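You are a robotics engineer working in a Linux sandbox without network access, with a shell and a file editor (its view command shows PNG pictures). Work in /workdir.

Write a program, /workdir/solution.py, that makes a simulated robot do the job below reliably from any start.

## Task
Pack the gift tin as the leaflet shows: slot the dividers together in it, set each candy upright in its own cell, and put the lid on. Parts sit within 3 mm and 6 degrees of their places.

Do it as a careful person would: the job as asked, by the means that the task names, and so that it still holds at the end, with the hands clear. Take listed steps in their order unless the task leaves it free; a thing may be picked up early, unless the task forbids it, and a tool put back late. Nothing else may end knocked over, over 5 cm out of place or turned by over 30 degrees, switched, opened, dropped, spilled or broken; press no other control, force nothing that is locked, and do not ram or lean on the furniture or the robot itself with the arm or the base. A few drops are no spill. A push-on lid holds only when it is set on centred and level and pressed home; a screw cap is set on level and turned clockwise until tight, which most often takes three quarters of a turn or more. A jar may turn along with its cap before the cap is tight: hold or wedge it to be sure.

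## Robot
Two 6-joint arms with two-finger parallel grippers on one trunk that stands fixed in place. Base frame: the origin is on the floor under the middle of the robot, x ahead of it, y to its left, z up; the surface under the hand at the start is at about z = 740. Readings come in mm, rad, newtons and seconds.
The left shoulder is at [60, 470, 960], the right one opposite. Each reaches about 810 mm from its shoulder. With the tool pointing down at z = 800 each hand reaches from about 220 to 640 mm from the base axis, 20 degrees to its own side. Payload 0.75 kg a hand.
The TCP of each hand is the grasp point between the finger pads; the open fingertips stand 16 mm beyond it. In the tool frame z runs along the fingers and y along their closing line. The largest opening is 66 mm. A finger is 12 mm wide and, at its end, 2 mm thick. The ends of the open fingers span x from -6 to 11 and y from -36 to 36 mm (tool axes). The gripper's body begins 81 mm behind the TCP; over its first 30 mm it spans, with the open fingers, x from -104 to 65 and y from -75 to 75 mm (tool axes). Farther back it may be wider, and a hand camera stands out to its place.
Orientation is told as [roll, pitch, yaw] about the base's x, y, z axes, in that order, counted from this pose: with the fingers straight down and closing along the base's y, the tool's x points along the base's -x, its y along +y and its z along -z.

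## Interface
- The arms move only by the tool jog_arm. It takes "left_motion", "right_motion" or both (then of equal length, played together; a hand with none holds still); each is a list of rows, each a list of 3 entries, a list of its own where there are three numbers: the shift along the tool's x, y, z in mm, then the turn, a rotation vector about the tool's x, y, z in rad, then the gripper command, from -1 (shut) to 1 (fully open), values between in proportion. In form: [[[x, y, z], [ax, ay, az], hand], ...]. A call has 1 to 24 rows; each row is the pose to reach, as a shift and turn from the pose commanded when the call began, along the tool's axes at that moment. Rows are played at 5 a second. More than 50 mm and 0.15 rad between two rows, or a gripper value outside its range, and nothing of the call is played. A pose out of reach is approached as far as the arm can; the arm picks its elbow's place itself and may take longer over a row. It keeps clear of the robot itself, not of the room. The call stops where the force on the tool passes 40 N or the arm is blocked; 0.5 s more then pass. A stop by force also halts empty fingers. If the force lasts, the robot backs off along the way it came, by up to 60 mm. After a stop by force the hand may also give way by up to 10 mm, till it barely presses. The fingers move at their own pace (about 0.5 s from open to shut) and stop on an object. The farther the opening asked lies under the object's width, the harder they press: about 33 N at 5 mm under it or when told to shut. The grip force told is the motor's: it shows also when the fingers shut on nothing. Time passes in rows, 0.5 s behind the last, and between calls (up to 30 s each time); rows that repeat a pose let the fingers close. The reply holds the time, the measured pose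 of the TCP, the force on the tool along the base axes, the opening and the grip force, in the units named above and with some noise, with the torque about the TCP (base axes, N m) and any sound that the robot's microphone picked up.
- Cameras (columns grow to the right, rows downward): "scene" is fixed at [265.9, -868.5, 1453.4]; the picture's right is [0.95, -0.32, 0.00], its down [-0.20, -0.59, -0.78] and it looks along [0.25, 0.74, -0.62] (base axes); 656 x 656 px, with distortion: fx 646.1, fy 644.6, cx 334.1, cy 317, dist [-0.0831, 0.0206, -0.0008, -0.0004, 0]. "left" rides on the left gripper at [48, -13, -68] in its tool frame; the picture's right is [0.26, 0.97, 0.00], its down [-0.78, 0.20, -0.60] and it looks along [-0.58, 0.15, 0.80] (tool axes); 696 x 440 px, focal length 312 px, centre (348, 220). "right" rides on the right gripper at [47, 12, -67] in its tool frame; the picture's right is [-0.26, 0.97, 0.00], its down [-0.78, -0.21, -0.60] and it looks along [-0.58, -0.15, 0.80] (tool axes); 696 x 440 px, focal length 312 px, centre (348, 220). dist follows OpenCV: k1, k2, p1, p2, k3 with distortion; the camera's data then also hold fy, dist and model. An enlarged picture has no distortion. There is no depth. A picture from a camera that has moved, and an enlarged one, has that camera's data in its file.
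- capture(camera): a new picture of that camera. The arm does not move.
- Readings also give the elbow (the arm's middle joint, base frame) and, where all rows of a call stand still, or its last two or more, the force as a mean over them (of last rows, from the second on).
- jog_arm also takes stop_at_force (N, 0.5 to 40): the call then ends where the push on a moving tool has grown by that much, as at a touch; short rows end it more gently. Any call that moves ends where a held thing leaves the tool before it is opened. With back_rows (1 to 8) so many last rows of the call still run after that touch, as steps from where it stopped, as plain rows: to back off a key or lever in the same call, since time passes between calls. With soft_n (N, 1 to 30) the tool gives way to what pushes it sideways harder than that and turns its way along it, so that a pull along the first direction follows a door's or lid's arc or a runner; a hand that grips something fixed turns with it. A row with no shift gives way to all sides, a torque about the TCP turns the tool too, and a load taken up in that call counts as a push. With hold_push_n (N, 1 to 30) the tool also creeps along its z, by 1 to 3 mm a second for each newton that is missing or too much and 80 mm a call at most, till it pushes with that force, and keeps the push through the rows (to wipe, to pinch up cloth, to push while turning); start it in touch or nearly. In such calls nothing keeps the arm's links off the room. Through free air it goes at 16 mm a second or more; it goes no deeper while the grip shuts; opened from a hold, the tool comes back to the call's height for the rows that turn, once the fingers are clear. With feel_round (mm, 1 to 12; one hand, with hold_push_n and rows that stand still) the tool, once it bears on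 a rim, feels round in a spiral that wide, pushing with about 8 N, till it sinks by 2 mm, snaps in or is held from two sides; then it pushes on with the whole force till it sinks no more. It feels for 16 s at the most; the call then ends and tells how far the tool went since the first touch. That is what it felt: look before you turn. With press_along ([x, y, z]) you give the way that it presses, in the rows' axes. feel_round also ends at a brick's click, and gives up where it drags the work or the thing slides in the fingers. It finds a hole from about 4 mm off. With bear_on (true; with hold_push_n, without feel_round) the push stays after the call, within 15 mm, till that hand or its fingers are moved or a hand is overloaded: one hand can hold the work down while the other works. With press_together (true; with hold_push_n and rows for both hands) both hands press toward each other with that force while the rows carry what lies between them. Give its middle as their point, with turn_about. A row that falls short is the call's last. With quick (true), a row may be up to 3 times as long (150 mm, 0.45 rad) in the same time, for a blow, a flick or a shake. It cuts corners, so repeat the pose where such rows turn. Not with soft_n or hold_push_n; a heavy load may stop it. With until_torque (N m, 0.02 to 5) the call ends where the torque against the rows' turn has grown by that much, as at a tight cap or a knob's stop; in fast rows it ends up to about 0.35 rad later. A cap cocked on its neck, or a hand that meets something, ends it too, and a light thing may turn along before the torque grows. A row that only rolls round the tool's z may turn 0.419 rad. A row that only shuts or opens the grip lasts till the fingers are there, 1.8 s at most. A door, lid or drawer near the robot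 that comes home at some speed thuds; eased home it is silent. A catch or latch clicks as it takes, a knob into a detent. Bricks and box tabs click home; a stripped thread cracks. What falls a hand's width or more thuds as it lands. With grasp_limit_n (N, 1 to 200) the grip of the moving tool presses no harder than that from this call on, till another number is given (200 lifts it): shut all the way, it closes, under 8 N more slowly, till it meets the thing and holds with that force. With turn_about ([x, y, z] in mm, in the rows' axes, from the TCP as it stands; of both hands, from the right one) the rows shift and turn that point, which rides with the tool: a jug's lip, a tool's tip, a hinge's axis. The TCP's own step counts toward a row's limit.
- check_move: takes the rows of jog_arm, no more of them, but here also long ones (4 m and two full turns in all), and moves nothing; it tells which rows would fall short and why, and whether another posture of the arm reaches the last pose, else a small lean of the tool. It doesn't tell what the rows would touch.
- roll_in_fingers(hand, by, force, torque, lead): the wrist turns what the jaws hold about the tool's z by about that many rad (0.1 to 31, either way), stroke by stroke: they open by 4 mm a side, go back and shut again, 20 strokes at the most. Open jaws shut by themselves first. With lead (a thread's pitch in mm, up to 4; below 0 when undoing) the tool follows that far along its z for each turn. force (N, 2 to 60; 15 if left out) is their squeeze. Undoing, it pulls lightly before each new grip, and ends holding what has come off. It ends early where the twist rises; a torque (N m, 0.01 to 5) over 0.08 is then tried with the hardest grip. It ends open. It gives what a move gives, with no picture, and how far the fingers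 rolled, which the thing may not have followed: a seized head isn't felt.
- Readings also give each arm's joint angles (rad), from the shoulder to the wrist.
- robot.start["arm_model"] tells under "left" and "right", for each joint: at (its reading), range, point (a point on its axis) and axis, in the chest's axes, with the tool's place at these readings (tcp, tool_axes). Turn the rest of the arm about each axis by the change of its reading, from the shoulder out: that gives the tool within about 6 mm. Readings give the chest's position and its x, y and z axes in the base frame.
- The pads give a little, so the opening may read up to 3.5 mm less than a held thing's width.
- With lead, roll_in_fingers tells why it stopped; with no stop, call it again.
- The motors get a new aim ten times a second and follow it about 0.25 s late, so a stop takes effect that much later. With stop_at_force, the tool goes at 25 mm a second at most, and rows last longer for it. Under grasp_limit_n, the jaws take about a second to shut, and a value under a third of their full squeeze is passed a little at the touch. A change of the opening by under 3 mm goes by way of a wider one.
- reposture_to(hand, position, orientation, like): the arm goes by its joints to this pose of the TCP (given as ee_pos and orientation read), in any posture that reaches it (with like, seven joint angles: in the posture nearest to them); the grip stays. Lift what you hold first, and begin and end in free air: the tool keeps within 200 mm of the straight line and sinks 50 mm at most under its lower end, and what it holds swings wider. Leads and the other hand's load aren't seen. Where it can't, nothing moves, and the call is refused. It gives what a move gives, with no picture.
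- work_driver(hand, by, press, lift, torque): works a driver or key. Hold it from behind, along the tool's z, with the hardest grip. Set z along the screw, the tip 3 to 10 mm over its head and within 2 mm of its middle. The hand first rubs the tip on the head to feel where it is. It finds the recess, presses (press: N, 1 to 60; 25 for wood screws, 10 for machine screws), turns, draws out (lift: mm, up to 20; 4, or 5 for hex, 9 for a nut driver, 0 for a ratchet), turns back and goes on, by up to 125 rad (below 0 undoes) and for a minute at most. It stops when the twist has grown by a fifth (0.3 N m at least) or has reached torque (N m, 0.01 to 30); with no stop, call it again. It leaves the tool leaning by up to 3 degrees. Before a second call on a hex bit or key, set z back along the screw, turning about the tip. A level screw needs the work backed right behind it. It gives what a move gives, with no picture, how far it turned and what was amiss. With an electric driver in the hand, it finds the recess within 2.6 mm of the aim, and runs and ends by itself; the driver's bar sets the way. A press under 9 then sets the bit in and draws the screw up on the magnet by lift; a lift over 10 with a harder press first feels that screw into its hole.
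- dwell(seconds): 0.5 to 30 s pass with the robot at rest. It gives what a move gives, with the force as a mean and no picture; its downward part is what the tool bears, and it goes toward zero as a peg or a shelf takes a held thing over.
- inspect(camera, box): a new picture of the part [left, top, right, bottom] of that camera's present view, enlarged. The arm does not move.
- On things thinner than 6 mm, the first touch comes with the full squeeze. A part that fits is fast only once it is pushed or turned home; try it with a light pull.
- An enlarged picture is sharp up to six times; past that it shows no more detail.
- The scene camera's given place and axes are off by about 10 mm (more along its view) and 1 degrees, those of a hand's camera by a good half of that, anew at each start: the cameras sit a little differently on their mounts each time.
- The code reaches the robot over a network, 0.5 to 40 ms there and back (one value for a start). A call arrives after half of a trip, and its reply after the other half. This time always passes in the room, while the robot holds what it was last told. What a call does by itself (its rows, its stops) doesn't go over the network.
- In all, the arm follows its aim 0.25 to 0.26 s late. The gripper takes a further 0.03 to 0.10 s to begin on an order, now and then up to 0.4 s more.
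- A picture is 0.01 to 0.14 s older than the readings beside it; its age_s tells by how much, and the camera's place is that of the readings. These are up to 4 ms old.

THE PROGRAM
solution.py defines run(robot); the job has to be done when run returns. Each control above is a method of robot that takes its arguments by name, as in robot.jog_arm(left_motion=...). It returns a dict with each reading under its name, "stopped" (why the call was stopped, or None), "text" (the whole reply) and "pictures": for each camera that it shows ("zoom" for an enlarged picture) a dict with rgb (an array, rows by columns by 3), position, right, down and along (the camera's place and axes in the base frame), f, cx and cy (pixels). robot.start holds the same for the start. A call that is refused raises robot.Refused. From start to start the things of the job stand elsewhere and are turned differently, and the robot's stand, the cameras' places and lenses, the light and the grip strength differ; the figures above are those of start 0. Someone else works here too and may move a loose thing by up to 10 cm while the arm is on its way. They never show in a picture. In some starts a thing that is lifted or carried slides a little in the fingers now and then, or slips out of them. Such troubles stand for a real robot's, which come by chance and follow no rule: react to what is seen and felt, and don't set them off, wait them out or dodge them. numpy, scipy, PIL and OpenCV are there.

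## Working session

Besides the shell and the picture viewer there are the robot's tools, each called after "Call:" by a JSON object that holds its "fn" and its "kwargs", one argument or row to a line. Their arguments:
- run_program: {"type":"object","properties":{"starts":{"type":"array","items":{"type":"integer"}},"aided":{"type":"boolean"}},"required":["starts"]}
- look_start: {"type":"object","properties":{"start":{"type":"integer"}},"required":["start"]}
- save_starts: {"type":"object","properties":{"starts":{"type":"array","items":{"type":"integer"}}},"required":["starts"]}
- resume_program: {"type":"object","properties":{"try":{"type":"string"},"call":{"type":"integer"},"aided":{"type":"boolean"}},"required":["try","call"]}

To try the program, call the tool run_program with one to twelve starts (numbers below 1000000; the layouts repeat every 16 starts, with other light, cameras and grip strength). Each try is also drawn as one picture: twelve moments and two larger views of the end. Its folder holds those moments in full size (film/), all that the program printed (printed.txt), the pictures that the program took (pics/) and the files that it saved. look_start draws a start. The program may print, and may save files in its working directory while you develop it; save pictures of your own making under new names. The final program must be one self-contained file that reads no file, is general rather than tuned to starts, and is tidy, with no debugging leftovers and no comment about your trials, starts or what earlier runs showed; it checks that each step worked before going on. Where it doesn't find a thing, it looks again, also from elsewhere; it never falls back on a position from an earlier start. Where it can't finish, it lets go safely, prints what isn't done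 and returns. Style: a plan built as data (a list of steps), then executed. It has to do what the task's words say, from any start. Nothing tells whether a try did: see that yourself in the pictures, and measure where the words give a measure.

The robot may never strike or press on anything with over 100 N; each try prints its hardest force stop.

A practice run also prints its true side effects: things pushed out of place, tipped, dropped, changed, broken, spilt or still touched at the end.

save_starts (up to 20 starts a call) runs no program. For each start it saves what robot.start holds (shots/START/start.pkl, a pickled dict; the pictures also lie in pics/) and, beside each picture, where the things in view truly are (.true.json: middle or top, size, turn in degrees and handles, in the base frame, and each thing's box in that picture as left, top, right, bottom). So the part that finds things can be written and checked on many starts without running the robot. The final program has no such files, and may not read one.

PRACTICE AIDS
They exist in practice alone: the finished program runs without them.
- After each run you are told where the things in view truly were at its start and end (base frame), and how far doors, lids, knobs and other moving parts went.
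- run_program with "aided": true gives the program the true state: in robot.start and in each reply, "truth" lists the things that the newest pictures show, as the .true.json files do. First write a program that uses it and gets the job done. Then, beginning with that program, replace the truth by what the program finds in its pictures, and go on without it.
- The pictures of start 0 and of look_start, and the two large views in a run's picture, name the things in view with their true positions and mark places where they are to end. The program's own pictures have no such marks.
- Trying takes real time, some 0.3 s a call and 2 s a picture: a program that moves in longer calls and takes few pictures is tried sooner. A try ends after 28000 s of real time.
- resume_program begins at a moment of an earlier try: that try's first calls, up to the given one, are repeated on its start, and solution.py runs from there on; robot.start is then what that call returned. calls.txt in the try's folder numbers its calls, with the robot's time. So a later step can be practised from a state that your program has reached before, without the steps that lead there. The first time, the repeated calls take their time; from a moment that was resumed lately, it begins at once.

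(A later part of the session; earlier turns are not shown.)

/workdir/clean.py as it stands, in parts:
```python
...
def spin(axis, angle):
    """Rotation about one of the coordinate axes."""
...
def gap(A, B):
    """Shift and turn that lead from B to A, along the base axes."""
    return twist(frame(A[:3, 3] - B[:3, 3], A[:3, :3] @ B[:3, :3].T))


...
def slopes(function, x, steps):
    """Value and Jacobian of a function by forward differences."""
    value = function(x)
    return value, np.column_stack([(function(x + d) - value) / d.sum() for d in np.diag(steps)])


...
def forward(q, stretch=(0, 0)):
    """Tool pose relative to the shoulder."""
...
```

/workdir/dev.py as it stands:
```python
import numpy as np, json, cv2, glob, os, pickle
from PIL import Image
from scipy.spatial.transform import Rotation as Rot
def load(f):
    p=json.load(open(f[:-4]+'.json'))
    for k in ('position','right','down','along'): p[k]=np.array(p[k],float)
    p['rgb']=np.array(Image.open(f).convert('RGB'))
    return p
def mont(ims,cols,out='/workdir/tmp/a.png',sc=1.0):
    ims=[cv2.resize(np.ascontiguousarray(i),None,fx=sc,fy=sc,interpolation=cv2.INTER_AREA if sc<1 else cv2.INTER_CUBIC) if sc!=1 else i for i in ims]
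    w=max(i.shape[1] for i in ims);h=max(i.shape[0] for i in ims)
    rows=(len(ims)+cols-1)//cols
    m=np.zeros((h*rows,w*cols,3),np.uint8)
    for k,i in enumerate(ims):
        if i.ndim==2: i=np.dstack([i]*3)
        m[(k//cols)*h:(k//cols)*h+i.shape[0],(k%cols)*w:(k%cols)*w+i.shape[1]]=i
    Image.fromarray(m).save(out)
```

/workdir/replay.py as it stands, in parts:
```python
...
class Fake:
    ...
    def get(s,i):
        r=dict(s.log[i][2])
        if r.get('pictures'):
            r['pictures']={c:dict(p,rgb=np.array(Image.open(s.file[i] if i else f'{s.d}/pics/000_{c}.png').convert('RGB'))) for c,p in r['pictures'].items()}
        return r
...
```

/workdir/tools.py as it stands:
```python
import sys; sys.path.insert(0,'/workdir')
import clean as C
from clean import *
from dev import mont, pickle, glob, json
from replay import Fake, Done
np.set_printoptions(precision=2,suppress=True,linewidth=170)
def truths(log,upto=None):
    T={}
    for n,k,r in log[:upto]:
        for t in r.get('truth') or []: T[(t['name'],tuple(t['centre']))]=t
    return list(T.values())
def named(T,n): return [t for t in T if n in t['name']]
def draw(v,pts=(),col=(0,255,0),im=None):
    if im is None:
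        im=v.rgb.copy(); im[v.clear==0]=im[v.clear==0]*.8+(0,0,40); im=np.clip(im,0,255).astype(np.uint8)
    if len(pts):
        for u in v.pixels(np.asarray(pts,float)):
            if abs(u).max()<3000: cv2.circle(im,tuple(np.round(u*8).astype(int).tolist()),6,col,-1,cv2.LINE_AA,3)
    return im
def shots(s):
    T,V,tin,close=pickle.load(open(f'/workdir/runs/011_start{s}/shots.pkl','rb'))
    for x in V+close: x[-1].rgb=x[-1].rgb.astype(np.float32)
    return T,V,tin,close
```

```bash
cd /workdir; cat > tmp/ex1b.py <<'E'
import sys; sys.path.insert(0,'/workdir')
from tools import *
np.set_printoptions(precision=1,suppress=True,linewidth=220,formatter={'float':lambda x:'%5.1f'%x})
R=pickle.load(open('runs/014_start2/ex.pkl','rb')); F=Fake('runs/014_start2')
t0=R[0]; ref=None
for tag,c,q,j,qp,n in R:
    s=''
    if qp is not None:
        im=cv2.cvtColor(F.get(n)['pictures']['right']['rgb'],cv2.COLOR_RGB2GRAY).astype(np.float32)[10:170,190:510]
        if ref is None: ref=im
        W=np.eye(2,3,dtype=np.float32)
        try: cv2.findTransformECC(ref,im,W,cv2.MOTION_AFFINE,(3,100,1e-6),None,5)
        except Exception: pass
        m=W@np.array([160,80,1])-(160,80)
        s='pic %s px %s'%((qp-t0[2])*1e3,m)
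    print(tag[:3],'cmd',(c-t0[1])*1e3,'jnt',(j-t0[3])*1e3,'pose',(q-t0[2])*1e3,s)
print((t0[1]-t0[3])*1e3)
E
python tmp/ex1b.py
```

```text
sti cmd [  0.0   0.0   0.0   0.0   0.0   0.0] jnt [  0.0   0.0   0.0   0.0   0.0   0.0] pose [  0.0   0.0   0.0   0.0   0.0   0.0] pic [  0.7   2.5  -4.1  -1.6   0.6   2.0] px [ -0.0   0.0]
sti cmd [  0.0   0.0   0.0   0.0   0.0   0.0] jnt [  0.0   0.0   0.0   0.0   2.0   0.0] pose [  0.1  -0.7   0.9  -0.1  -1.2   0.1] pic [  0.6   2.4  -3.9  -1.6   0.4   2.0] px [ -0.0  -0.2]
sti cmd [  0.0   0.0   0.0   0.0   0.0   0.0] jnt [  0.0   0.0   0.0   0.0   2.0   0.0] pose [ -0.0  -0.4   0.1  -0.1  -0.7  -0.0] pic [  0.8   2.6  -4.6  -1.6   0.7   2.1] px [ -0.2  -0.2]
sti cmd [  0.0   0.0   0.0   0.0   0.0   0.0] jnt [  0.0   0.0   0.0   0.0   2.0   0.0] pose [  0.1   0.0  -0.7  -0.1  -0.3   0.1] pic [  0.8   2.4  -4.8  -1.6   0.8   2.1] px [ -0.2  -0.1]
sh cmd [  0.0   8.0   0.0   0.0   0.0   0.0] jnt [  0.0   0.0   2.0  -2.0  -2.0   0.0] pose [  0.4   1.4  -0.6  -2.1  -1.7   0.6] pic [  1.0   3.1  -3.1  -2.9  -2.2   2.7] px [  0.4  -0.8]
sh cmd [  0.0   0.0   0.0   0.0   0.0   0.0] jnt [  0.0   2.0   4.0  -2.0  -3.0   0.0] pose [  0.1  -0.3   4.0  -2.1  -4.5   0.3] pic [  1.0   3.4  -2.0  -3.1  -2.9   2.5] px [  0.5   0.2]
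sh cmd [  0.0   8.0   0.0   0.0   0.0   0.0] jnt [  0.0   0.0   5.0  -4.0  -5.0   0.0] pose [  0.2   0.1   4.9  -4.1  -5.8   0.6] pic [  0.2   3.4  -0.0  -4.8  -5.1   2.0] px [  1.2  -0.0]
sh cmd [  0.0   0.0   0.0   0.0   0.0   0.0] jnt [  0.0   2.0   4.0  -4.0  -3.0   0.0] pose [  0.2   0.6   3.5  -4.0  -2.9   0.6] pic [  0.3   3.8  -1.1  -4.9  -2.7   2.0] px [  1.5   0.6]
sh5 cmd [  0.0   8.0   0.0   0.0   0.0   0.0] jnt [  0.0   2.0   5.0   0.0  -3.0   0.0] pose [  0.3   1.1   4.7   0.1  -3.8   0.3] pic [  0.3   4.5  -1.4  -0.9  -1.9   2.1] px [  0.0   1.6]
sh5 cmd [  0.0   0.0   0.0   0.0   0.0   0.0] jnt [  0.0   2.0   9.0   0.0  -5.0   0.0] pose [ -0.2   0.0   8.7   0.1  -6.7  -0.2] pic [  0.6   3.6   2.9  -1.3  -5.2   2.0] px [ -0.0   2.3]
j4 cmd [  0.0   0.0   0.0   0.0   2.0   0.0] jnt [  0.0   2.0   7.0   0.0  -5.0   0.0] pose [ -0.3   0.7   7.1   0.1  -5.8  -0.3] pic [  0.4   3.8   2.3  -1.4  -4.8   1.9] px [  0.0   2.2]
j4 cmd [  0.0   0.0   0.0   0.0   4.0   0.0] jnt [  0.0   2.0   7.0   0.0  -5.0   0.0] pose [ -0.2   0.0   8.7   0.1  -6.7  -0.2] pic [  0.6   3.6   2.9  -1.4  -5.1   2.1] px [ -0.0   2.5]
j4 cmd [  0.0   0.0   0.0   0.0   6.0   0.0] jnt [  0.0   2.0   9.0   0.0  -5.0   0.0] pose [ -0.3  -0.4   9.4   0.1  -7.0  -0.4] pic [  0.5   3.4   3.4  -1.4  -5.1   2.0] px [  0.1   2.5]
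j4 cmd [  0.0   0.0   0.0   0.0   8.0   0.0] jnt [  0.0   2.0   4.0  -2.0   7.0   0.0] pose [  0.5  -0.8   4.6  -1.5   5.3   0.7] pic [  0.3   3.2  -1.2  -2.4   6.7   2.0] px [  1.4   5.9]
j4 cmd [  0.0   0.0   0.0   0.0  10.0   0.0] jnt [  0.0   2.0   4.0  -2.0   7.0   0.0] pose [  0.5  -0.8   4.6  -1.5   5.3   0.7] pic [  0.3   3.0  -0.9  -2.4   6.4   2.0] px [  1.5   5.3]
j4 cmd [  0.0   0.0   0.0   0.0  12.0   0.0] jnt [  0.0   2.0   5.0  -2.0   5.0   0.0] pose [ -0.1   0.2   5.3  -1.4   5.5   0.1] pic [  0.4   3.9  -0.4  -2.1   6.2   1.9] px [  1.7   6.7]
j4 cmd [  0.0   0.0   0.0   0.0  14.0   0.0] jnt [  0.0   2.0   5.0  -2.0   5.0   0.0] pose [ -0.1   0.3   5.5  -1.4   5.3   0.1] pic [  0.6   3.8  -0.1  -2.2   6.2   2.0] px [  1.8   6.8]
j4 cmd [  0.0   0.0   0.0   0.0  16.0   0.0] jnt [  0.0   2.0   7.0  -2.0   5.0   0.0] pose [ -0.1   0.8   6.4  -1.3   6.0   0.0] pic [  0.4   3.5   2.0  -2.2   5.9   1.9] px [  1.9   8.2]
j4 cmd [  0.0   0.0   0.0   0.0  14.0   0.0] jnt [  0.0   2.0   7.0  -2.0   5.0   0.0] pose [ -0.1   0.1   7.7  -1.3   5.4   0.0] pic [  0.4   3.7   1.8  -2.2   6.3   1.9] px [  1.9   8.1]
j4 cmd [  0.0   0.0   0.0   0.0  12.0   0.0] jnt [  0.0   2.0   7.0  -2.0   5.0   0.0] pose [ -0.1   0.1   7.7  -1.3   5.4   0.0] pic [  0.4   3.8   1.9  -2.2   6.2   2.0] px [  1.9   8.5]
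j4 cmd [  0.0   0.0   0.0   0.0  10.0   0.0] jnt [  0.0   0.0   7.0  -2.0   5.0   0.0] pose [ -0.2  -0.3   8.4  -1.3   5.0  -0.1] pic [  0.4   3.1   2.8  -2.2   6.0   2.0] px [  1.7   9.1]
j4 cmd [  0.0   0.0   0.0   0.0   8.0   0.0] jnt [  0.0   0.0   2.0  -2.0  11.0   0.0] pose [ -0.2  -0.0   2.1  -1.4   9.0  -0.1] pic [  0.3   3.0  -2.9  -2.4   9.9   2.1] px [  1.9   6.1]
j4 cmd [  0.0   0.0   0.0   0.0   6.0   0.0] jnt [  0.0   0.0   2.0  -2.0   2.0   0.0] pose [  0.8  -0.9   3.0  -1.9  -0.0   1.9] pic [  0.7   3.8  -3.9  -2.4   2.8   2.2] px [  0.7   2.0]
j4 cmd [  0.0   0.0   0.0   0.0   4.0   0.0] jnt [  0.0   0.0   2.0  -2.0   2.0   0.0] pose [  0.8  -0.9   3.0  -1.9  -0.0   1.9] pic [  0.7   3.7  -3.9  -2.4   2.7   2.2] px [  0.8   1.9]
j4 cmd [  0.0   0.0   0.0   0.0   2.0   0.0] jnt [  0.0   0.0   2.0  -2.0   2.0   0.0] pose [  0.8  -0.9   3.0  -1.9  -0.0   1.9] pic [  0.5   3.9  -4.6  -2.4   3.2   2.1] px [  0.7   2.1]
j4 cmd [  0.0   0.0   0.0   0.0   0.0   0.0] jnt [  0.0   0.0   2.0  -2.0   2.0   0.0] pose [  0.8  -0.9   3.0  -1.9  -0.0   1.9] pic [  0.5   3.9  -4.5  -2.4   3.1   2.0] px [  0.8   1.8]
j2 cmd [  0.0   0.0   3.0   0.0   0.0   0.0] jnt [  0.0   2.0   5.0  -2.0  -2.0   0.0] pose [  0.4  -1.5   8.2  -1.9  -4.6   1.6] pic [  0.5   3.8  -0.6  -2.1  -0.7   2.1] px [  0.7   2.6]
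j2 cmd [  0.0   0.0   6.0   0.0   0.0   0.0] jnt [  0.0   2.0  11.0  -2.0  -5.0   0.0] pose [  0.5  -2.0  14.5  -1.9 -10.4   1.7] pic [  0.6   4.2   4.0  -2.5  -5.3   2.2] px [  0.7   3.4]
j2 cmd [  0.0   0.0   9.0   0.0   0.0   0.0] jnt [  0.0   2.0  21.0  -2.0 -12.0   0.0] pose [ -0.1   0.5  20.9  -1.5 -12.3   0.0] pic [  0.6   2.8  17.8  -2.6 -12.3   2.6] px [  1.3   8.6]
j2 cmd [  0.0   0.0  12.0   0.0   0.0   0.0] jnt [  0.0   2.0  21.0  -2.0 -10.0   0.0] pose [ -0.2   0.7  20.3  -1.4  -9.9   0.9] pic [  0.7   3.2  17.0  -2.6 -10.3   2.6] px [  1.7   9.0]
j2 cmd [  0.0   0.0  15.0   0.0   0.0   0.0] jnt [  0.0   2.0  21.0  -2.0 -10.0   0.0] pose [ -0.3   0.3  21.3  -1.4 -10.5   0.8] pic [  0.6   3.0  17.5  -2.6 -10.3   2.6] px [  1.6   9.5]
j2 cmd [  0.0   0.0  18.0   0.0   0.0   0.0] jnt [  0.0   2.0  23.0  -2.0  -5.0   0.0] pose [  0.4  -0.1  22.8  -3.2  -6.5   0.7] pic [  0.4   4.1  16.6  -3.8  -4.9   2.5] px [  3.2  12.3]
j2 cmd [  0.0   0.0  21.0   0.0   0.0   0.0] jnt [  0.0   2.0  23.0  -4.0  -5.0   0.0] pose [  0.4  -0.1  22.8  -3.2  -6.5   0.7] pic [  0.2   4.1  16.6  -3.9  -4.8   2.3] px [  3.2  12.4]
j2 cmd [  0.0   0.0  24.0   0.0   0.0   0.0] jnt [  0.0   2.0  23.0  -4.0  -5.0   0.0] pose [  0.2  -0.8  24.8  -3.2  -7.8   0.5] pic [  0.3   4.4  16.9  -3.9  -4.7   2.5] px [  3.3  12.8]
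j2 cmd [  0.0   0.0  21.0   0.0   0.0   0.0] jnt [  0.0   2.0  25.0  -4.0  -5.0   0.0] pose [  0.5  -0.8  26.8  -3.1  -7.8   0.7] pic [  0.6   4.6  19.0  -4.0  -4.7   2.5] px [  3.5  14.3]
j2 cmd [  0.0   0.0  18.0   0.0   0.0   0.0] jnt [  0.0   0.0  23.0  -4.0  -5.0   0.0] pose [  0.4  -1.3  24.6  -3.2  -7.2   0.7] pic [  0.6   2.8  18.5  -3.8  -4.8   2.8] px [  3.2  12.7]
j2 cmd [  0.0   0.0  15.0   0.0   0.0   0.0] jnt [  0.0   0.0  18.0  -4.0  -2.0   0.0] pose [  0.4  -1.5  21.0  -3.3  -5.3   0.7] pic [  0.8   2.2  15.9  -4.1  -3.2   2.9] px [  2.9  11.3]
j2 cmd [  0.0   0.0  12.0   0.0   0.0   0.0] jnt [  0.0   2.0  11.0  -4.0   4.0   0.0] pose [  0.3  -0.5  12.1  -3.3   1.6   0.6] pic [  0.4   3.5   6.6  -3.9   2.8   1.9] px [  2.6   9.4]
j2 cmd [  0.0   0.0   9.0   0.0   0.0   0.0] jnt [  0.0   2.0  11.0  -4.0   4.0   0.0] pose [  0.3  -0.5  12.3  -3.3   1.3   0.6] pic [  0.4   3.4   6.9  -3.9   2.3   1.9] px [  2.8   8.9]
j2 cmd [  0.0   0.0   6.0   0.0   0.0   0.0] jnt [  0.0   2.0  11.0  -2.0  -2.0   0.0] pose [  0.8  -1.5  14.9  -3.6  -6.2   2.2] pic [  0.5   2.9   7.8  -4.1  -3.2   2.4] px [  2.0   6.1]
j2 cmd [  0.0   0.0   3.0   0.0   0.0   0.0] jnt [  0.0   0.0   9.0  -2.0  -3.0   0.0] pose [  0.5  -0.0   8.7  -3.7  -2.5   1.9] pic [  0.5   4.1   2.4  -3.8  -1.8   2.4] px [  1.7   4.4]
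j2 cmd [  0.0   0.0   0.0   0.0   0.0   0.0] jnt [  0.0   2.0   7.0  -2.0   0.0   0.0] pose [  0.5  -1.6  10.0  -3.8  -4.2   0.9] pic [  0.2   4.4   0.0  -3.7  -0.4   2.3] px [  1.9   3.7]
j1 cmd [  0.0   6.0   0.0   0.0   0.0   0.0] jnt [  0.0   2.0   7.0  -2.0  -7.0   0.0] pose [ -0.4   0.2   7.8  -2.1  -8.8  -0.2] pic [  0.0   3.8   1.6  -3.2  -7.2   2.1] px [  0.9   0.5]
j1 cmd [  0.0  12.0   0.0   0.0   0.0   0.0] jnt [  0.0   2.0   9.0  -4.0  -9.0   0.0] pose [ -0.2   0.2   8.7  -4.1  -9.7   0.2] pic [ -0.1   3.8   2.6  -4.7  -8.1   2.1] px [  1.7   0.5]
j1 cmd [  0.0  18.0   0.0   0.0   0.0   0.0] jnt [  0.0   2.0   9.0  -2.0  -9.0   0.0] pose [ -0.4  -0.3  10.2  -2.1 -10.8  -0.2] pic [ -0.1   4.1   2.9  -3.2  -8.1   2.1] px [  0.8   1.2]
j1 cmd [  0.0  24.0   0.0   0.0   0.0   0.0] jnt [  0.0   4.0  19.0  -2.0 -14.0   0.0] pose [ -0.2   0.2  22.1  -1.8 -18.2  -0.0] pic [  0.4   5.0  14.1  -3.0 -14.9   2.8] px [  1.4   5.6]
j1 cmd [  0.0  30.0   0.0   0.0   0.0   0.0] jnt [  0.0   7.0  19.0   0.0 -14.0   0.0] pose [ -0.3   6.7  17.7   0.5 -14.5  -0.4] pic [ -0.2   8.8  15.7  -1.2 -15.6   2.1] px [  0.6   8.2]
j1 cmd [  0.0  36.0   0.0   0.0   0.0   0.0] jnt [  0.0  19.0  16.0   0.0  -9.0   0.0] pose [ -0.5  20.5  13.9  -0.6  -7.3   0.5] pic [ -0.2  22.9  11.0  -0.8  -8.2   2.4] px [  1.7  17.2]
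j1 cmd [  0.0  42.0   0.0   0.0   0.0   0.0] jnt [  0.0  25.0  16.0   0.0  -9.0   0.0] pose [ -0.2  20.8  19.5  -0.5 -12.2   1.8] pic [ -0.1  27.2   8.7  -0.8  -7.1   2.3] px [  1.8  18.7]
j1 cmd [  0.0  48.0   0.0   0.0   0.0   0.0] jnt [  0.0  35.0   9.0  -4.0  -7.0   0.0] pose [ -0.2  31.9  11.9  -4.3  -9.6   0.1] pic [ -0.5  36.5   4.7  -5.1  -7.1   2.0] px [  4.0  20.2]
j1 cmd [  0.0  54.0   0.0   0.0   0.0   0.0] jnt [  0.0  39.0   9.0  -4.0  -5.0   0.0] pose [  0.0  38.0   8.7  -3.8  -5.5   1.4] pic [ -0.5  41.8   3.0  -3.9  -4.3   1.9] px [  3.8  23.9]
j1 cmd [  0.0  60.0   0.0   0.0   0.0   0.0] jnt [  0.0  47.0   9.0  -2.0  -7.0   0.0] pose [ -0.7  45.4   8.6  -2.4  -5.8   1.5] pic [ -0.2  49.4   3.0  -3.0  -5.6   2.3] px [  3.5  26.9]
j1 cmd [  0.0  54.0   0.0   0.0   0.0   0.0] jnt [  0.0  47.0   7.0  -4.0  -3.0   0.0] pose [ -1.0  46.0   7.9  -2.5  -4.7  -0.9] pic [ -0.2  50.5   1.3  -4.1  -3.1   2.3] px [  4.4  27.9]
j1 cmd [  0.0  48.0   0.0   0.0   0.0   0.0] jnt [  0.0  49.0   5.0  -4.0  -3.0   0.0] pose [ -0.9  46.4   7.1  -2.5  -4.3  -0.8] pic [ -0.1  50.7   0.5  -4.2  -2.7   2.4] px [  4.4  27.7]
j1 cmd [  0.0  42.0   0.0   0.0   0.0   0.0] jnt [  0.0  49.0   4.0  -4.0  -2.0   0.0] pose [ -0.9  46.7   4.2  -2.5  -2.7   0.3] pic [ -0.2  51.4  -2.8  -4.2  -1.7   2.5] px [  4.2  26.4]
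j1 cmd [  0.0  36.0   0.0   0.0   0.0   0.0] jnt [  0.0  47.0   2.0  -4.0   2.0   0.0] pose [ -0.5  47.0   2.1  -3.4   1.2   0.7] pic [ -0.4  51.0  -4.2  -4.1   2.6   2.0] px [  4.3  27.5]
j1 cmd [  0.0  30.0   0.0   0.0   0.0   0.0] jnt [  0.0  47.0   2.0   0.0   2.0   0.0] pose [ -0.3  46.8   1.7  -1.4   1.6   0.7] pic [ -0.7  51.2  -5.2  -1.3   3.2   1.9] px [  2.9  27.6]
j1 cmd [  0.0  24.0   0.0   0.0   0.0   0.0] jnt [  0.0  47.0   4.0  -2.0  -3.0   0.0] pose [ -0.3  46.8   4.3  -2.6  -4.9  -0.2] pic [ -0.3  50.2  -1.5  -3.6  -3.3   1.9] px [  3.7  26.1]
j1 cmd [  0.0  18.0   0.0   0.0   0.0   0.0] jnt [  0.0  47.0   5.0  -2.0  -2.0   0.0] pose [ -0.5  45.4   6.2  -2.6  -4.4  -0.3] pic [ -0.2  49.8  -1.1  -3.6  -1.6   2.0] px [  4.0  27.0]
j1 cmd [  0.0  12.0   0.0   0.0   0.0   0.0] jnt [  0.0  40.0   5.0  -2.0  -3.0   0.0] pose [ -0.4  38.2   5.7  -3.0  -4.7  -0.2] pic [ -0.2  42.1  -0.6  -3.7  -3.2   2.1] px [  3.6  22.3]
j1 cmd [  0.0   6.0   0.0   0.0   0.0   0.0] jnt [  0.0  26.0  11.0  -2.0  -9.0   0.0] pose [ -0.5  24.4  12.7  -2.6  -9.9  -0.2] pic [ -0.4  28.6   6.2  -4.0  -8.1   2.2] px [  3.2  16.8]
j1 cmd [  0.0   0.0   0.0   0.0   0.0   0.0] jnt [  0.0  26.0  11.0  -2.0  -7.0   0.0] pose [ -0.4  24.8  11.0  -2.5  -6.6   0.8] pic [ -0.2  28.1   6.3  -4.0  -6.7   2.2] px [  3.3  17.1]
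j0 cmd [  2.0   0.0   0.0   0.0   0.0   0.0] jnt [  0.0  26.0  11.0  -2.0  -7.0   0.0] pose [ -0.6  22.4  14.1  -2.6  -9.3  -0.4] 
j0 cmd [  4.0   0.0   0.0   0.0   0.0   0.0] jnt [  0.0  25.0  11.0  -2.0  -7.0   2.0] pose [ -0.0  22.9  12.4  -2.5  -8.2   2.2] 
j0 cmd [  6.0   0.0   0.0   0.0   0.0   0.0] jnt [  3.0  21.0  11.0  -2.0  -7.0   0.0] pose [  2.6  19.9  11.5  -2.8  -8.3   1.9] 
j0 cmd [  8.0   0.0   0.0   0.0   0.0   0.0] jnt [  5.0  21.0  11.0  -2.0  -7.0   0.0] pose [  4.9  19.1  12.4  -2.8  -8.4   2.2] 
j0 cmd [ 10.0   0.0   0.0   0.0   0.0   0.0] jnt [  9.0  21.0  11.0  -2.0  -7.0   0.0] pose [  7.7  18.5  12.9  -2.8  -8.2   1.0] 
j0 cmd [  8.0   0.0   0.0   0.0   0.0   0.0] jnt [  9.0  21.0  11.0  -4.0  -7.0   0.0] pose [  7.8  18.7  11.5  -2.8  -7.0   1.1] 
j0 cmd [  6.0   0.0   0.0   0.0   0.0   0.0] jnt [  9.0  19.0  11.0  -4.0  -7.0   0.0] pose [  8.2  17.8  12.4  -2.9  -9.1   1.4] 
j0 cmd [  4.0   0.0   0.0   0.0   0.0   0.0] jnt [  9.0  19.0  11.0  -4.0  -7.0   0.0] pose [  8.2  17.7  12.0  -2.9  -8.5   1.4] 
j0 cmd [  2.0   0.0   0.0   0.0   0.0   0.0] jnt [  5.0  19.0  11.0  -4.0  -7.0  -3.0] pose [  5.3  18.4  10.4  -3.0  -7.6  -2.5] 
j0 cmd [  0.0   0.0   0.0   0.0   0.0   0.0] jnt [  2.0  19.0  11.0   0.0  -7.0  -3.0] pose [  1.6  17.9  10.8  -1.0  -8.7  -1.3] 
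j3 cmd [  0.0   0.0   0.0   2.0   0.0   0.0] jnt [  2.0  19.0   7.0   0.0  -2.0  -3.0] pose [  1.3  16.3  10.2  -0.9  -5.4  -1.6] 
j3 cmd [  0.0   0.0   0.0   4.0   0.0   0.0] jnt [  2.0  18.0   7.0   0.0  -2.0  -3.0] pose [  1.3  16.9   8.4  -0.9  -4.2  -1.6] 
j3 cmd [  0.0   0.0   0.0   6.0   0.0   0.0] jnt [  2.0  18.0   7.0   0.0  -2.0  -1.0] pose [  1.3  16.8   8.0  -0.9  -3.7   0.3] 
j3 cmd [  0.0   0.0   0.0   8.0   0.0   0.0] jnt [  2.0  18.0   7.0   0.0  -2.0  -1.0] pose [  0.8  15.8   9.5  -0.9  -4.2  -0.1] 
j3 cmd [  0.0   0.0   0.0  10.0   0.0   0.0] jnt [  2.0  18.0  11.0   7.0  -9.0   0.0] pose [  1.0  16.2  10.8   6.0  -9.2   1.3] 
j3 cmd [  0.0   0.0   0.0   8.0   0.0   0.0] jnt [  2.0  18.0  11.0   7.0  -9.0   0.0] pose [  1.2  16.2  10.1   6.0  -8.6   1.6] 
j3 cmd [  0.0   0.0   0.0   6.0   0.0   0.0] jnt [  2.0  18.0   9.0   5.0  -5.0   0.0] pose [  0.7  15.2  10.9   6.1  -6.4   1.0] 
j3 cmd [  0.0   0.0   0.0   4.0   0.0   0.0] jnt [  2.0  18.0   9.0   5.0  -5.0   0.0] pose [  0.9  14.3  11.5   4.0  -8.0   1.4] 
j3 cmd [  0.0   0.0   0.0   2.0   0.0   0.0] jnt [  2.0  16.0  11.0   5.0  -5.0   0.0] pose [  0.7  14.5  10.8   4.0  -7.5   1.3] 
j3 cmd [  0.0   0.0   0.0   0.0   0.0   0.0] jnt [  0.0  16.0  11.0   5.0  -7.0   0.0] pose [  0.7  13.6  13.5   4.0  -9.3   1.2] 
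[ -0.3 -24.5   1.9  -2.0  -3.9   0.7]
```

```bash
cd /workdir; cat > tmp/ex1c.py <<'E'
import sys; sys.path.insert(0,'/workdir')
from tools import *
np.set_printoptions(precision=1,suppress=True,linewidth=220,formatter={'float':lambda x:'%5.1f'%x})
R=pickle.load(open('runs/014_start2/ex.pkl','rb')); F=Fake('runs/014_start2')
t0=R[0]; print(t0[3])
Rz=spin(2,t0[3][0]); M=np.kron(np.eye(2),Rz.T)
for tag,c,q,j,qp,n in R:
    r=F.log[n-(qp is not None)][2]
    w=np.r_[r['right_wrist_force'],np.array(r['right_wrist_torque'])*1000]
    _,J=slopes(lambda x:gap(forward(x),forward(j)),j,[1e-5]*6)
    tau=J.T@w/10
    e=M@gap(forward(c),forward(t0[1]))*(1,1,1,1e3,1e3,1e3)
    m=M@gap(forward(j),forward(t0[3]))*(1,1,1,1e3,1e3,1e3)
    print(tag[:3],'c-j',(c-j)*1e3,'tau',tau.round(0),'C',e[[0,1,2,4]],'M',m[[0,1,2,4]])
E
python tmp/ex1c.py
```

```text
[  1.0   0.8   0.9   0.0   1.5   0.1]
sti c-j [ -0.3 -24.5   1.9  -2.0  -3.9   0.7] tau [-29.0  51.0 125.0 -11.0  98.0   0.0] C [  0.0   0.0   0.0   0.0] M [  0.0   0.0   0.0   0.0]
sti c-j [ -0.3 -24.5   1.9  -2.0  -5.9   0.7] tau [-12.0 143.0 169.0  -5.0  93.0   0.0] C [  0.0   0.0   0.0   0.0] M [ -0.4   0.0   0.0   2.0]
sti c-j [ -0.3 -24.5   1.9  -2.0  -5.9   0.7] tau [-12.0  55.0 121.0  -4.0  93.0   0.0] C [  0.0   0.0   0.0   0.0] M [ -0.4   0.0   0.0   2.0]
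sti c-j [ -0.3 -24.5   1.9  -2.0  -5.9   0.7] tau [ 61.0 117.0 142.0  22.0  80.0   0.0] C [  0.0   0.0   0.0   0.0] M [ -0.4   0.0   0.0   2.0]
sh c-j [ -0.3 -16.5  -0.1   0.0  -1.9   0.7] tau [ 13.0 -35.0 -25.0   5.0  -7.0   0.0] C [ -0.4   0.0  -4.4   8.0] M [ -0.1  -0.4  -0.6  -0.0]
sh c-j [ -0.3 -26.5  -2.1   0.0  -0.9   0.7] tau [-34.0 -72.0 -128.0 -12.0 -90.0   0.0] C [  0.0   0.0   0.0   0.0] M [ -0.4  -0.4  -2.3   3.0]
sh c-j [ -0.3 -16.5  -3.1   2.0   1.1   0.7] tau [ 11.0  99.0 161.0   4.0 109.0   0.0] C [ -0.4   0.0  -4.4   8.0] M [ -0.2  -0.8  -1.5  -0.0]
sh c-j [ -0.3 -26.5  -2.1   2.0  -0.9   0.7] tau [  6.0  45.0  79.0   2.0  56.0   0.0] C [  0.0   0.0   0.0   0.0] M [ -0.4  -0.8  -2.3   3.0]
sh5 c-j [ -0.3 -18.5  -3.1  -2.0  -0.9   0.7] tau [ 35.0 -48.0  -2.0  13.0  24.0   0.0] C [ -0.4   0.0  -4.4   8.0] M [ -0.7  -0.0  -2.6   4.0]
sh5 c-j [ -0.3 -26.5  -7.1  -2.0   1.1   0.7] tau [-11.0  91.0 127.0  -4.0  78.0   0.0] C [  0.0   0.0   0.0   0.0] M [ -1.2  -0.0  -3.8   6.0]
j4 c-j [ -0.3 -26.5  -5.1  -2.0   3.1   0.7] tau [ 18.0 -22.0 -66.0   7.0 -54.0   0.0] C [ -0.4   0.0  -0.0   2.0] M [ -0.7  -0.0  -3.2   4.0]
j4 c-j [ -0.3 -26.5  -5.1  -2.0   5.1   0.7] tau [ 15.0 -66.0 -88.0   5.0 -53.0   0.0] C [ -0.8   0.0  -0.0   4.0] M [ -0.7  -0.0  -3.2   4.0]
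j4 c-j [ -0.3 -26.5  -7.1  -2.0   7.1   0.7] tau [  5.0 -68.0 -77.0   2.0 -40.0   0.0] C [ -1.2   0.0  -0.0   6.0] M [ -1.2  -0.0  -3.8   6.0]
j4 c-j [ -0.3 -26.5  -2.1   0.0  -2.9   0.7] tau [ 35.0  62.0 108.0  13.0  75.0   0.0] C [ -1.6   0.0  -0.0   8.0] M [ -2.4  -0.4  -2.3  13.0]
j4 c-j [ -0.3 -26.5  -2.1   0.0  -0.9   0.7] tau [ 54.0  75.0  72.0  20.0  31.0   0.0] C [ -2.0   0.0  -0.0  10.0] M [ -2.4  -0.4  -2.3  13.0]
j4 c-j [ -0.3 -26.5  -3.1   0.0   3.1   0.7] tau [-25.0 -96.0 -132.0  -9.0 -80.0   0.0] C [ -2.4   0.0  -0.0  12.0] M [ -2.3  -0.4  -2.6  12.0]
j4 c-j [ -0.3 -26.5  -3.1   0.0   5.1   0.7] tau [-13.0 -36.0 -81.0  -5.0 -62.0   0.0] C [ -2.8   0.0  -0.1  14.0] M [ -2.3  -0.4  -2.6  12.0]
j4 c-j [ -0.3 -26.5  -5.1   0.0   7.1   0.7] tau [ -6.0 -91.0 -111.0  -2.0 -63.0   0.0] C [ -3.2   0.0  -0.1  16.0] M [ -2.7  -0.4  -3.2  14.0]
j4 c-j [ -0.3 -26.5  -5.1   0.0   5.1   0.7] tau [  4.0 -76.0 -91.0   2.0 -50.0   0.0] C [ -2.8   0.0  -0.1  14.0] M [ -2.7  -0.4  -3.2  14.0]
j4 c-j [ -0.3 -26.5  -5.1   0.0   3.1   0.7] tau [-28.0 -27.0 -66.0 -10.0 -51.0   0.0] C [ -2.4   0.0  -0.0  12.0] M [ -2.7  -0.4  -3.2  14.0]
j4 c-j [ -0.3 -24.5  -5.1   0.0   1.1   0.7] tau [-37.0  78.0 115.0 -13.0  74.0   0.0] C [ -2.0   0.0  -0.0  10.0] M [ -2.6  -0.4  -2.1  12.0]
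j4 c-j [ -0.3 -24.5  -0.1   0.0  -6.9   0.7] tau [  4.0 114.0 204.0   1.0 143.0   0.0] C [ -1.6   0.0  -0.0   8.0] M [ -2.7  -0.4  -0.6  13.0]
j4 c-j [ -0.3 -24.5  -0.1   0.0   0.1   0.7] tau [-13.0  46.0  14.0  -5.0 -11.0   0.0] C [ -1.2   0.0  -0.0   6.0] M [ -0.9  -0.4  -0.6   4.0]
j4 c-j [ -0.3 -24.5  -0.1   0.0  -1.9   0.7] tau [ -7.0  63.0  79.0  -2.0  45.0   0.0] C [ -0.8   0.0  -0.0   4.0] M [ -0.9  -0.4  -0.6   4.0]
j4 c-j [ -0.3 -24.5  -0.1   0.0  -3.9   0.7] tau [ 15.0  29.0  39.0   5.0  23.0   0.0] C [ -0.4   0.0  -0.0   2.0] M [ -0.9  -0.4  -0.6   4.0]
j4 c-j [ -0.3 -24.5  -0.1   0.0  -5.9   0.7] tau [  4.0  -9.0   4.0   1.0   8.0   0.0] C [  0.0   0.0   0.0   0.0] M [ -0.9  -0.4  -0.6   4.0]
j2 c-j [ -0.3 -26.5  -0.1   0.0  -1.9   0.7] tau [ 67.0 -111.0 -153.0  24.0 -93.0   0.0] C [ -0.7   0.0  -0.9   3.0] M [ -0.9  -0.4  -2.6   5.0]
j2 c-j [ -0.3 -26.5  -3.1   0.0   1.1   0.7] tau [-31.0 -131.0 -172.0 -11.0 -101.0   0.0] C [ -1.3   0.0  -1.8   6.0] M [ -1.7  -0.4  -4.4   8.0]
j2 c-j [ -0.3 -26.5 -10.1   0.0   8.1   0.7] tau [ 14.0 -29.0 -19.0   5.0  -4.0   0.0] C [ -2.0   0.0  -2.7   9.0] M [ -2.6  -0.4  -7.4  11.0]
j2 c-j [ -0.3 -26.5  -7.1   0.0   6.1   0.7] tau [ 22.0 -32.0 -81.0   8.0 -63.0   0.0] C [ -2.7   0.0  -3.6  12.0] M [ -3.0  -0.4  -7.3  13.0]
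j2 c-j [ -0.3 -26.5  -4.1   0.0   6.1   0.7] tau [  5.0 -71.0 -103.0   2.0 -65.0   0.0] C [ -3.4   0.0  -4.5  15.0] M [ -3.0  -0.4  -7.3  13.0]
j2 c-j [ -0.3 -26.5  -3.1   0.0   1.1   0.7] tau [-18.0  67.0  73.0  -7.0  37.0   0.0] C [ -4.1   0.0  -5.4  18.0] M [ -4.5  -0.4  -7.9  20.0]
j2 c-j [ -0.3 -26.5  -0.1   2.0   1.1   0.7] tau [ 43.0 -31.0 -77.0  16.0 -60.0   0.0] C [ -4.8   0.0  -6.3  21.0] M [ -4.5  -0.8  -7.9  20.0]
j2 c-j [ -0.3 -26.5   2.9   2.0   1.1   0.7] tau [-36.0 -136.0 -186.0 -13.0 -112.0   0.0] C [ -5.4   0.0  -7.2  24.0] M [ -4.5  -0.8  -7.9  20.0]
j2 c-j [ -0.3 -26.5  -2.1   2.0   1.1   0.7] tau [  7.0 -123.0 -170.0   2.0 -103.0   0.0] C [ -4.8   0.0  -6.3  21.0] M [ -5.0  -0.8  -8.5  22.0]
j2 c-j [ -0.3 -24.5  -3.1   2.0   1.1   0.7] tau [ 37.0 199.0 248.0  14.0 139.0   0.0] C [ -4.1   0.0  -5.4  18.0] M [ -4.4  -0.8  -6.8  18.0]
j2 c-j [ -0.3 -24.5  -1.1   2.0  -1.9   0.7] tau [ 18.0 128.0 177.0   7.0 108.0   0.0] C [ -3.4   0.0  -4.5  15.0] M [ -3.8  -0.8  -5.3  16.0]
j2 c-j [ -0.3 -26.5   2.9   2.0  -7.9   0.7] tau [  3.0  16.0  41.0   1.0  33.0   0.0] C [ -2.7   0.0  -3.6  12.0] M [ -3.5  -0.8  -4.4  17.0]
j2 c-j [ -0.3 -26.5  -0.1   2.0  -7.9   0.7] tau [ 19.0  -3.0  23.0   7.0  25.0   0.0] C [ -2.0   0.0  -2.7   9.0] M [ -3.5  -0.8  -4.4  17.0]
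j2 c-j [ -0.3 -26.5  -3.1   0.0  -1.9   0.7] tau [-17.0 -55.0 -66.0  -6.0 -36.0   0.0] C [ -1.3   0.0  -1.8   6.0] M [ -2.3  -0.4  -4.4  11.0]
j2 c-j [ -0.3 -24.5  -4.1   0.0  -0.9   0.7] tau [ 51.0 154.0 226.0  18.0 143.0   0.0] C [ -0.7   0.0  -0.9   3.0] M [ -1.5  -0.4  -2.7   6.0]
j2 c-j [ -0.3 -26.5  -5.1   0.0  -3.9   0.7] tau [ -0.0  -3.0  23.0  -0.0  25.0   0.0] C [  0.0   0.0   0.0   0.0] M [ -1.7  -0.4  -3.2   9.0]
j1 c-j [ -0.3 -20.5  -5.1   0.0   3.1   0.7] tau [-20.0 -62.0 -127.0  -7.0 -94.0   0.0] C [ -0.3   0.0  -3.3   6.0] M [ -0.3  -0.4  -3.2   2.0]
j1 c-j [ -0.3 -14.5  -7.1   2.0   5.1   0.7] tau [ 19.0 -45.0   7.0   7.0  32.0   0.0] C [ -0.6   0.0  -6.6  12.0] M [ -0.4  -0.8  -3.8   2.0]
j1 c-j [ -0.3  -8.5  -7.1   0.0   5.1   0.7] tau [ -5.0  -4.0  73.0  -2.0  75.0   0.0] C [ -0.9   0.0 -10.0  18.0] M [ -0.4  -0.4  -3.8   2.0]
j1 c-j [ -0.3  -4.5 -17.1   0.0  10.1   0.7] tau [ 26.0 -70.0 -16.0   9.0  22.0   0.0] C [ -1.3   0.0 -13.3  24.0] M [ -1.9  -0.4  -7.9   9.0]
j1 c-j [ -0.3  -1.5 -17.1  -2.0  10.1   0.7] tau [ 34.0   8.0  42.0  12.0  38.0   0.0] C [ -1.6   0.0 -16.6  30.0] M [ -2.1  -0.0  -9.5  12.0]
j1 c-j [ -0.3  -7.5 -14.1  -2.0   5.1   0.7] tau [-46.0 130.0 242.0 -17.0 172.0   0.0] C [ -2.0   0.0 -19.9  36.0] M [ -3.2  -0.0 -15.2  26.0]
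j1 c-j [ -0.3  -7.5 -14.1  -2.0   5.1   0.7] tau [-43.0 -29.0  80.0 -16.0  95.0   0.0] C [ -2.4   0.0 -23.2  42.0] M [ -3.7  -0.0 -18.5  32.0]
j1 c-j [ -0.3 -11.5  -7.1   2.0   3.1   0.7] tau [  5.0 117.0 242.0   2.0 180.0   0.0] C [ -2.9   0.0 -26.5  48.0] M [ -3.2  -0.8 -21.9  37.0]
j1 c-j [ -0.3  -9.5  -7.1   2.0   1.1   0.7] tau [-33.0  44.0 130.0 -12.0 107.0   0.0] C [ -3.3   0.0 -29.8  54.0] M [ -3.9  -0.8 -24.1  43.0]
j1 c-j [ -0.3 -11.5  -7.1   0.0   3.1   0.7] tau [ 24.0  54.0 141.0   9.0 112.0   0.0] C [ -3.8   0.0 -33.1  60.0] M [ -4.2  -0.4 -28.5  49.0]
j1 c-j [ -0.3 -17.5  -5.1   2.0  -0.9   0.7] tau [-53.0 123.0 171.0 -19.0 105.0   0.0] C [ -3.3   0.0 -29.8  54.0] M [ -4.5  -0.8 -27.9  51.0]
j1 c-j [ -0.3 -25.5  -3.1   2.0  -0.9   0.7] tau [ -1.0 123.0 182.0  -0.0 116.0   0.0] C [ -2.9   0.0 -26.5  48.0] M [ -4.2  -0.8 -28.4  51.0]
j1 c-j [ -0.3 -31.5  -2.1   2.0  -1.9   0.7] tau [ -8.0 -96.0 -118.0  -3.0 -67.0   0.0] C [ -2.4   0.0 -23.2  42.0] M [ -4.1  -0.8 -28.1  51.0]
j1 c-j [ -0.3 -35.5  -0.1   2.0  -5.9   0.7] tau [-10.0 123.0 135.0  -4.0  69.0   0.0] C [ -2.0   0.0 -19.9  36.0] M [ -4.3  -0.8 -26.4  51.0]
j1 c-j [ -0.3 -41.5  -0.1  -2.0  -5.9   0.7] tau [ 17.0  51.0   4.0   6.0 -24.0   0.0] C [ -1.6   0.0 -16.6  30.0] M [ -4.3   0.0 -26.4  51.0]
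j1 c-j [ -0.3 -47.5  -2.1   0.0  -0.9   0.7] tau [-18.0 -123.0 -248.0  -7.0 -183.0   0.0] C [ -1.3   0.0 -13.3  24.0] M [ -3.8  -0.4 -27.0  48.0]
j1 c-j [ -0.3 -53.5  -3.1   0.0  -1.9   0.7] tau [ 31.0  98.0  25.0  11.0 -28.0   0.0] C [ -0.9   0.0 -10.0  18.0] M [ -4.2  -0.4 -27.3  50.0]
j1 c-j [ -0.3 -52.5  -3.1   0.0  -0.9   0.7] tau [ 23.0 -22.0 -158.0   8.0 -147.0   0.0] C [ -0.6   0.0  -6.6  12.0] M [ -3.4  -0.4 -23.5  42.0]
j1 c-j [ -0.3 -44.5  -9.1   0.0   5.1   0.7] tau [-24.0 -116.0 -250.0  -9.0 -188.0   0.0] C [ -0.3   0.0  -3.3   6.0] M [ -2.6  -0.4 -17.6  28.0]
j1 c-j [ -0.3 -50.5  -9.1   0.0   3.1   0.7] tau [  6.0 127.0  54.0   2.0 -15.0   0.0] C [  0.0   0.0   0.0   0.0] M [ -3.0  -0.4 -17.6  30.0]
j0 c-j [  1.7 -50.5  -9.1   0.0   3.1   0.7] tau [-13.0  18.0 -88.0  -5.0 -98.0   0.0] C [ -0.0   1.1   0.0  -0.0] M [ -3.0  -0.4 -17.6  30.0]
j0 c-j [  3.7 -49.5  -9.1   0.0   3.1  -1.3] tau [-75.0  55.0 -57.0 -27.0 -87.0   0.0] C [ -0.0   2.2   0.0  -0.0] M [ -2.9  -0.4 -17.0  29.0]
j0 c-j [  2.7 -45.5  -9.1   0.0   3.1   0.7] tau [-10.0 -28.0 -194.0  -4.0 -180.0   0.0] C [ -0.0   3.3   0.0   0.0] M [ -2.6   1.2 -14.8  25.0]
j0 c-j [  2.7 -45.5  -9.1   0.0   3.1   0.7] tau [-37.0  -4.0 -146.0 -14.0 -145.0   0.0] C [ -0.0   4.4   0.0   0.0] M [ -2.6   2.3 -14.8  25.0]
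j0 c-j [  0.7 -45.5  -9.1   0.0   3.1   0.7] tau [ -6.0  81.0  39.0  -2.0  -5.0   0.0] C [ -0.0   5.5   0.0  -0.0] M [ -2.6   4.5 -14.8  25.0]
j0 c-j [ -1.3 -45.5  -9.1   2.0   3.1   0.7] tau [ 11.0 124.0  15.0   4.0 -52.0   0.0] C [ -0.0   4.4   0.0   0.0] M [ -2.6   4.1 -14.8  25.0]
j0 c-j [ -3.3 -43.5  -9.1   2.0   3.1   0.7] tau [ 19.0  68.0  26.0   7.0 -11.0   0.0] C [ -0.0   3.3   0.0   0.0] M [ -2.5   4.1 -13.7  23.0]
j0 c-j [ -5.3 -43.5  -9.1   2.0   3.1   0.7] tau [-22.0  15.0 -103.0  -8.0 -111.0   0.0] C [ -0.0   2.2   0.0  -0.0] M [ -2.5   4.1 -13.7  23.0]
j0 c-j [ -3.3 -43.5  -9.1   2.0   3.1   3.7] tau [ 67.0 190.0 126.0  24.0  23.0   0.0] C [ -0.0   1.1   0.0  -0.0] M [ -2.4   1.9 -13.7  23.0]
j0 c-j [ -2.3 -43.5  -9.1  -2.0   3.1   3.7] tau [-18.0  38.0 -26.0  -6.0 -47.0   0.0] C [  0.0   0.0   0.0   0.0] M [ -2.4   1.1 -13.7  23.0]
j3 c-j [ -2.3 -43.5  -5.1   0.0  -1.9   3.7] tau [-23.0  84.0   5.0  -8.0 -41.0   0.0] C [  0.0   0.4   0.0  -0.0] M [ -2.5   1.1 -12.5  24.0]
j3 c-j [ -2.3 -42.5  -5.1   2.0  -1.9   3.7] tau [-24.0  73.0  13.0  -9.0 -27.0   0.0] C [  0.0   0.8   0.0  -0.0] M [ -2.4   1.1 -12.0  23.0]
j3 c-j [ -2.3 -42.5  -5.1   4.0  -1.9   1.7] tau [-50.0  60.0 -32.0 -18.0 -65.0   0.0] C [  0.0   1.2   0.0  -0.0] M [ -2.4   1.1 -12.0  23.0]
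j3 c-j [ -2.3 -42.5  -5.1   6.0  -1.9   1.7] tau [  2.0 -48.0 -113.0   1.0 -88.0   0.0] C [  0.0   1.6   0.0  -0.0] M [ -2.4   1.1 -12.0  23.0]
j3 c-j [ -2.3 -42.5  -9.1   1.0   5.1   0.7] tau [ 20.0 -14.0 -122.0   8.0 -115.0   0.0] C [  0.0   2.0   0.0  -0.0] M [ -2.0   2.5 -13.2  20.0]
j3 c-j [ -2.3 -42.5  -9.1  -1.0   5.1   0.7] tau [ 80.0  75.0  33.0  29.0  -7.0   0.0] C [  0.0   1.6   0.0  -0.0] M [ -2.0   2.5 -13.2  20.0]
j3 c-j [ -2.3 -42.5  -7.1  -1.0   1.1   0.7] tau [ 22.0 110.0  -1.0   8.0 -62.0   0.0] C [  0.0   1.2   0.0  -0.0] M [ -2.3   2.1 -12.6  22.0]
j3 c-j [ -2.3 -42.5  -7.1  -3.0   1.1   0.7] tau [  9.0 -61.0 -187.0   4.0 -154.0   0.0] C [  0.0   0.8   0.0  -0.0] M [ -2.3   2.1 -12.6  22.0]
j3 c-j [ -2.3 -40.5  -9.1  -5.0   1.1   0.7] tau [ 10.0 -36.0 -105.0   4.0 -85.0   0.0] C [  0.0   0.4   0.0  -0.0] M [ -2.6   2.1 -12.1  22.0]
j3 c-j [ -0.3 -40.5  -9.1  -7.0   3.1   0.7] tau [  4.0 -79.0 -218.0   2.0 -176.0   0.0] C [  0.0   0.0   0.0   0.0] M [ -2.2   1.0 -12.1  20.0]
```

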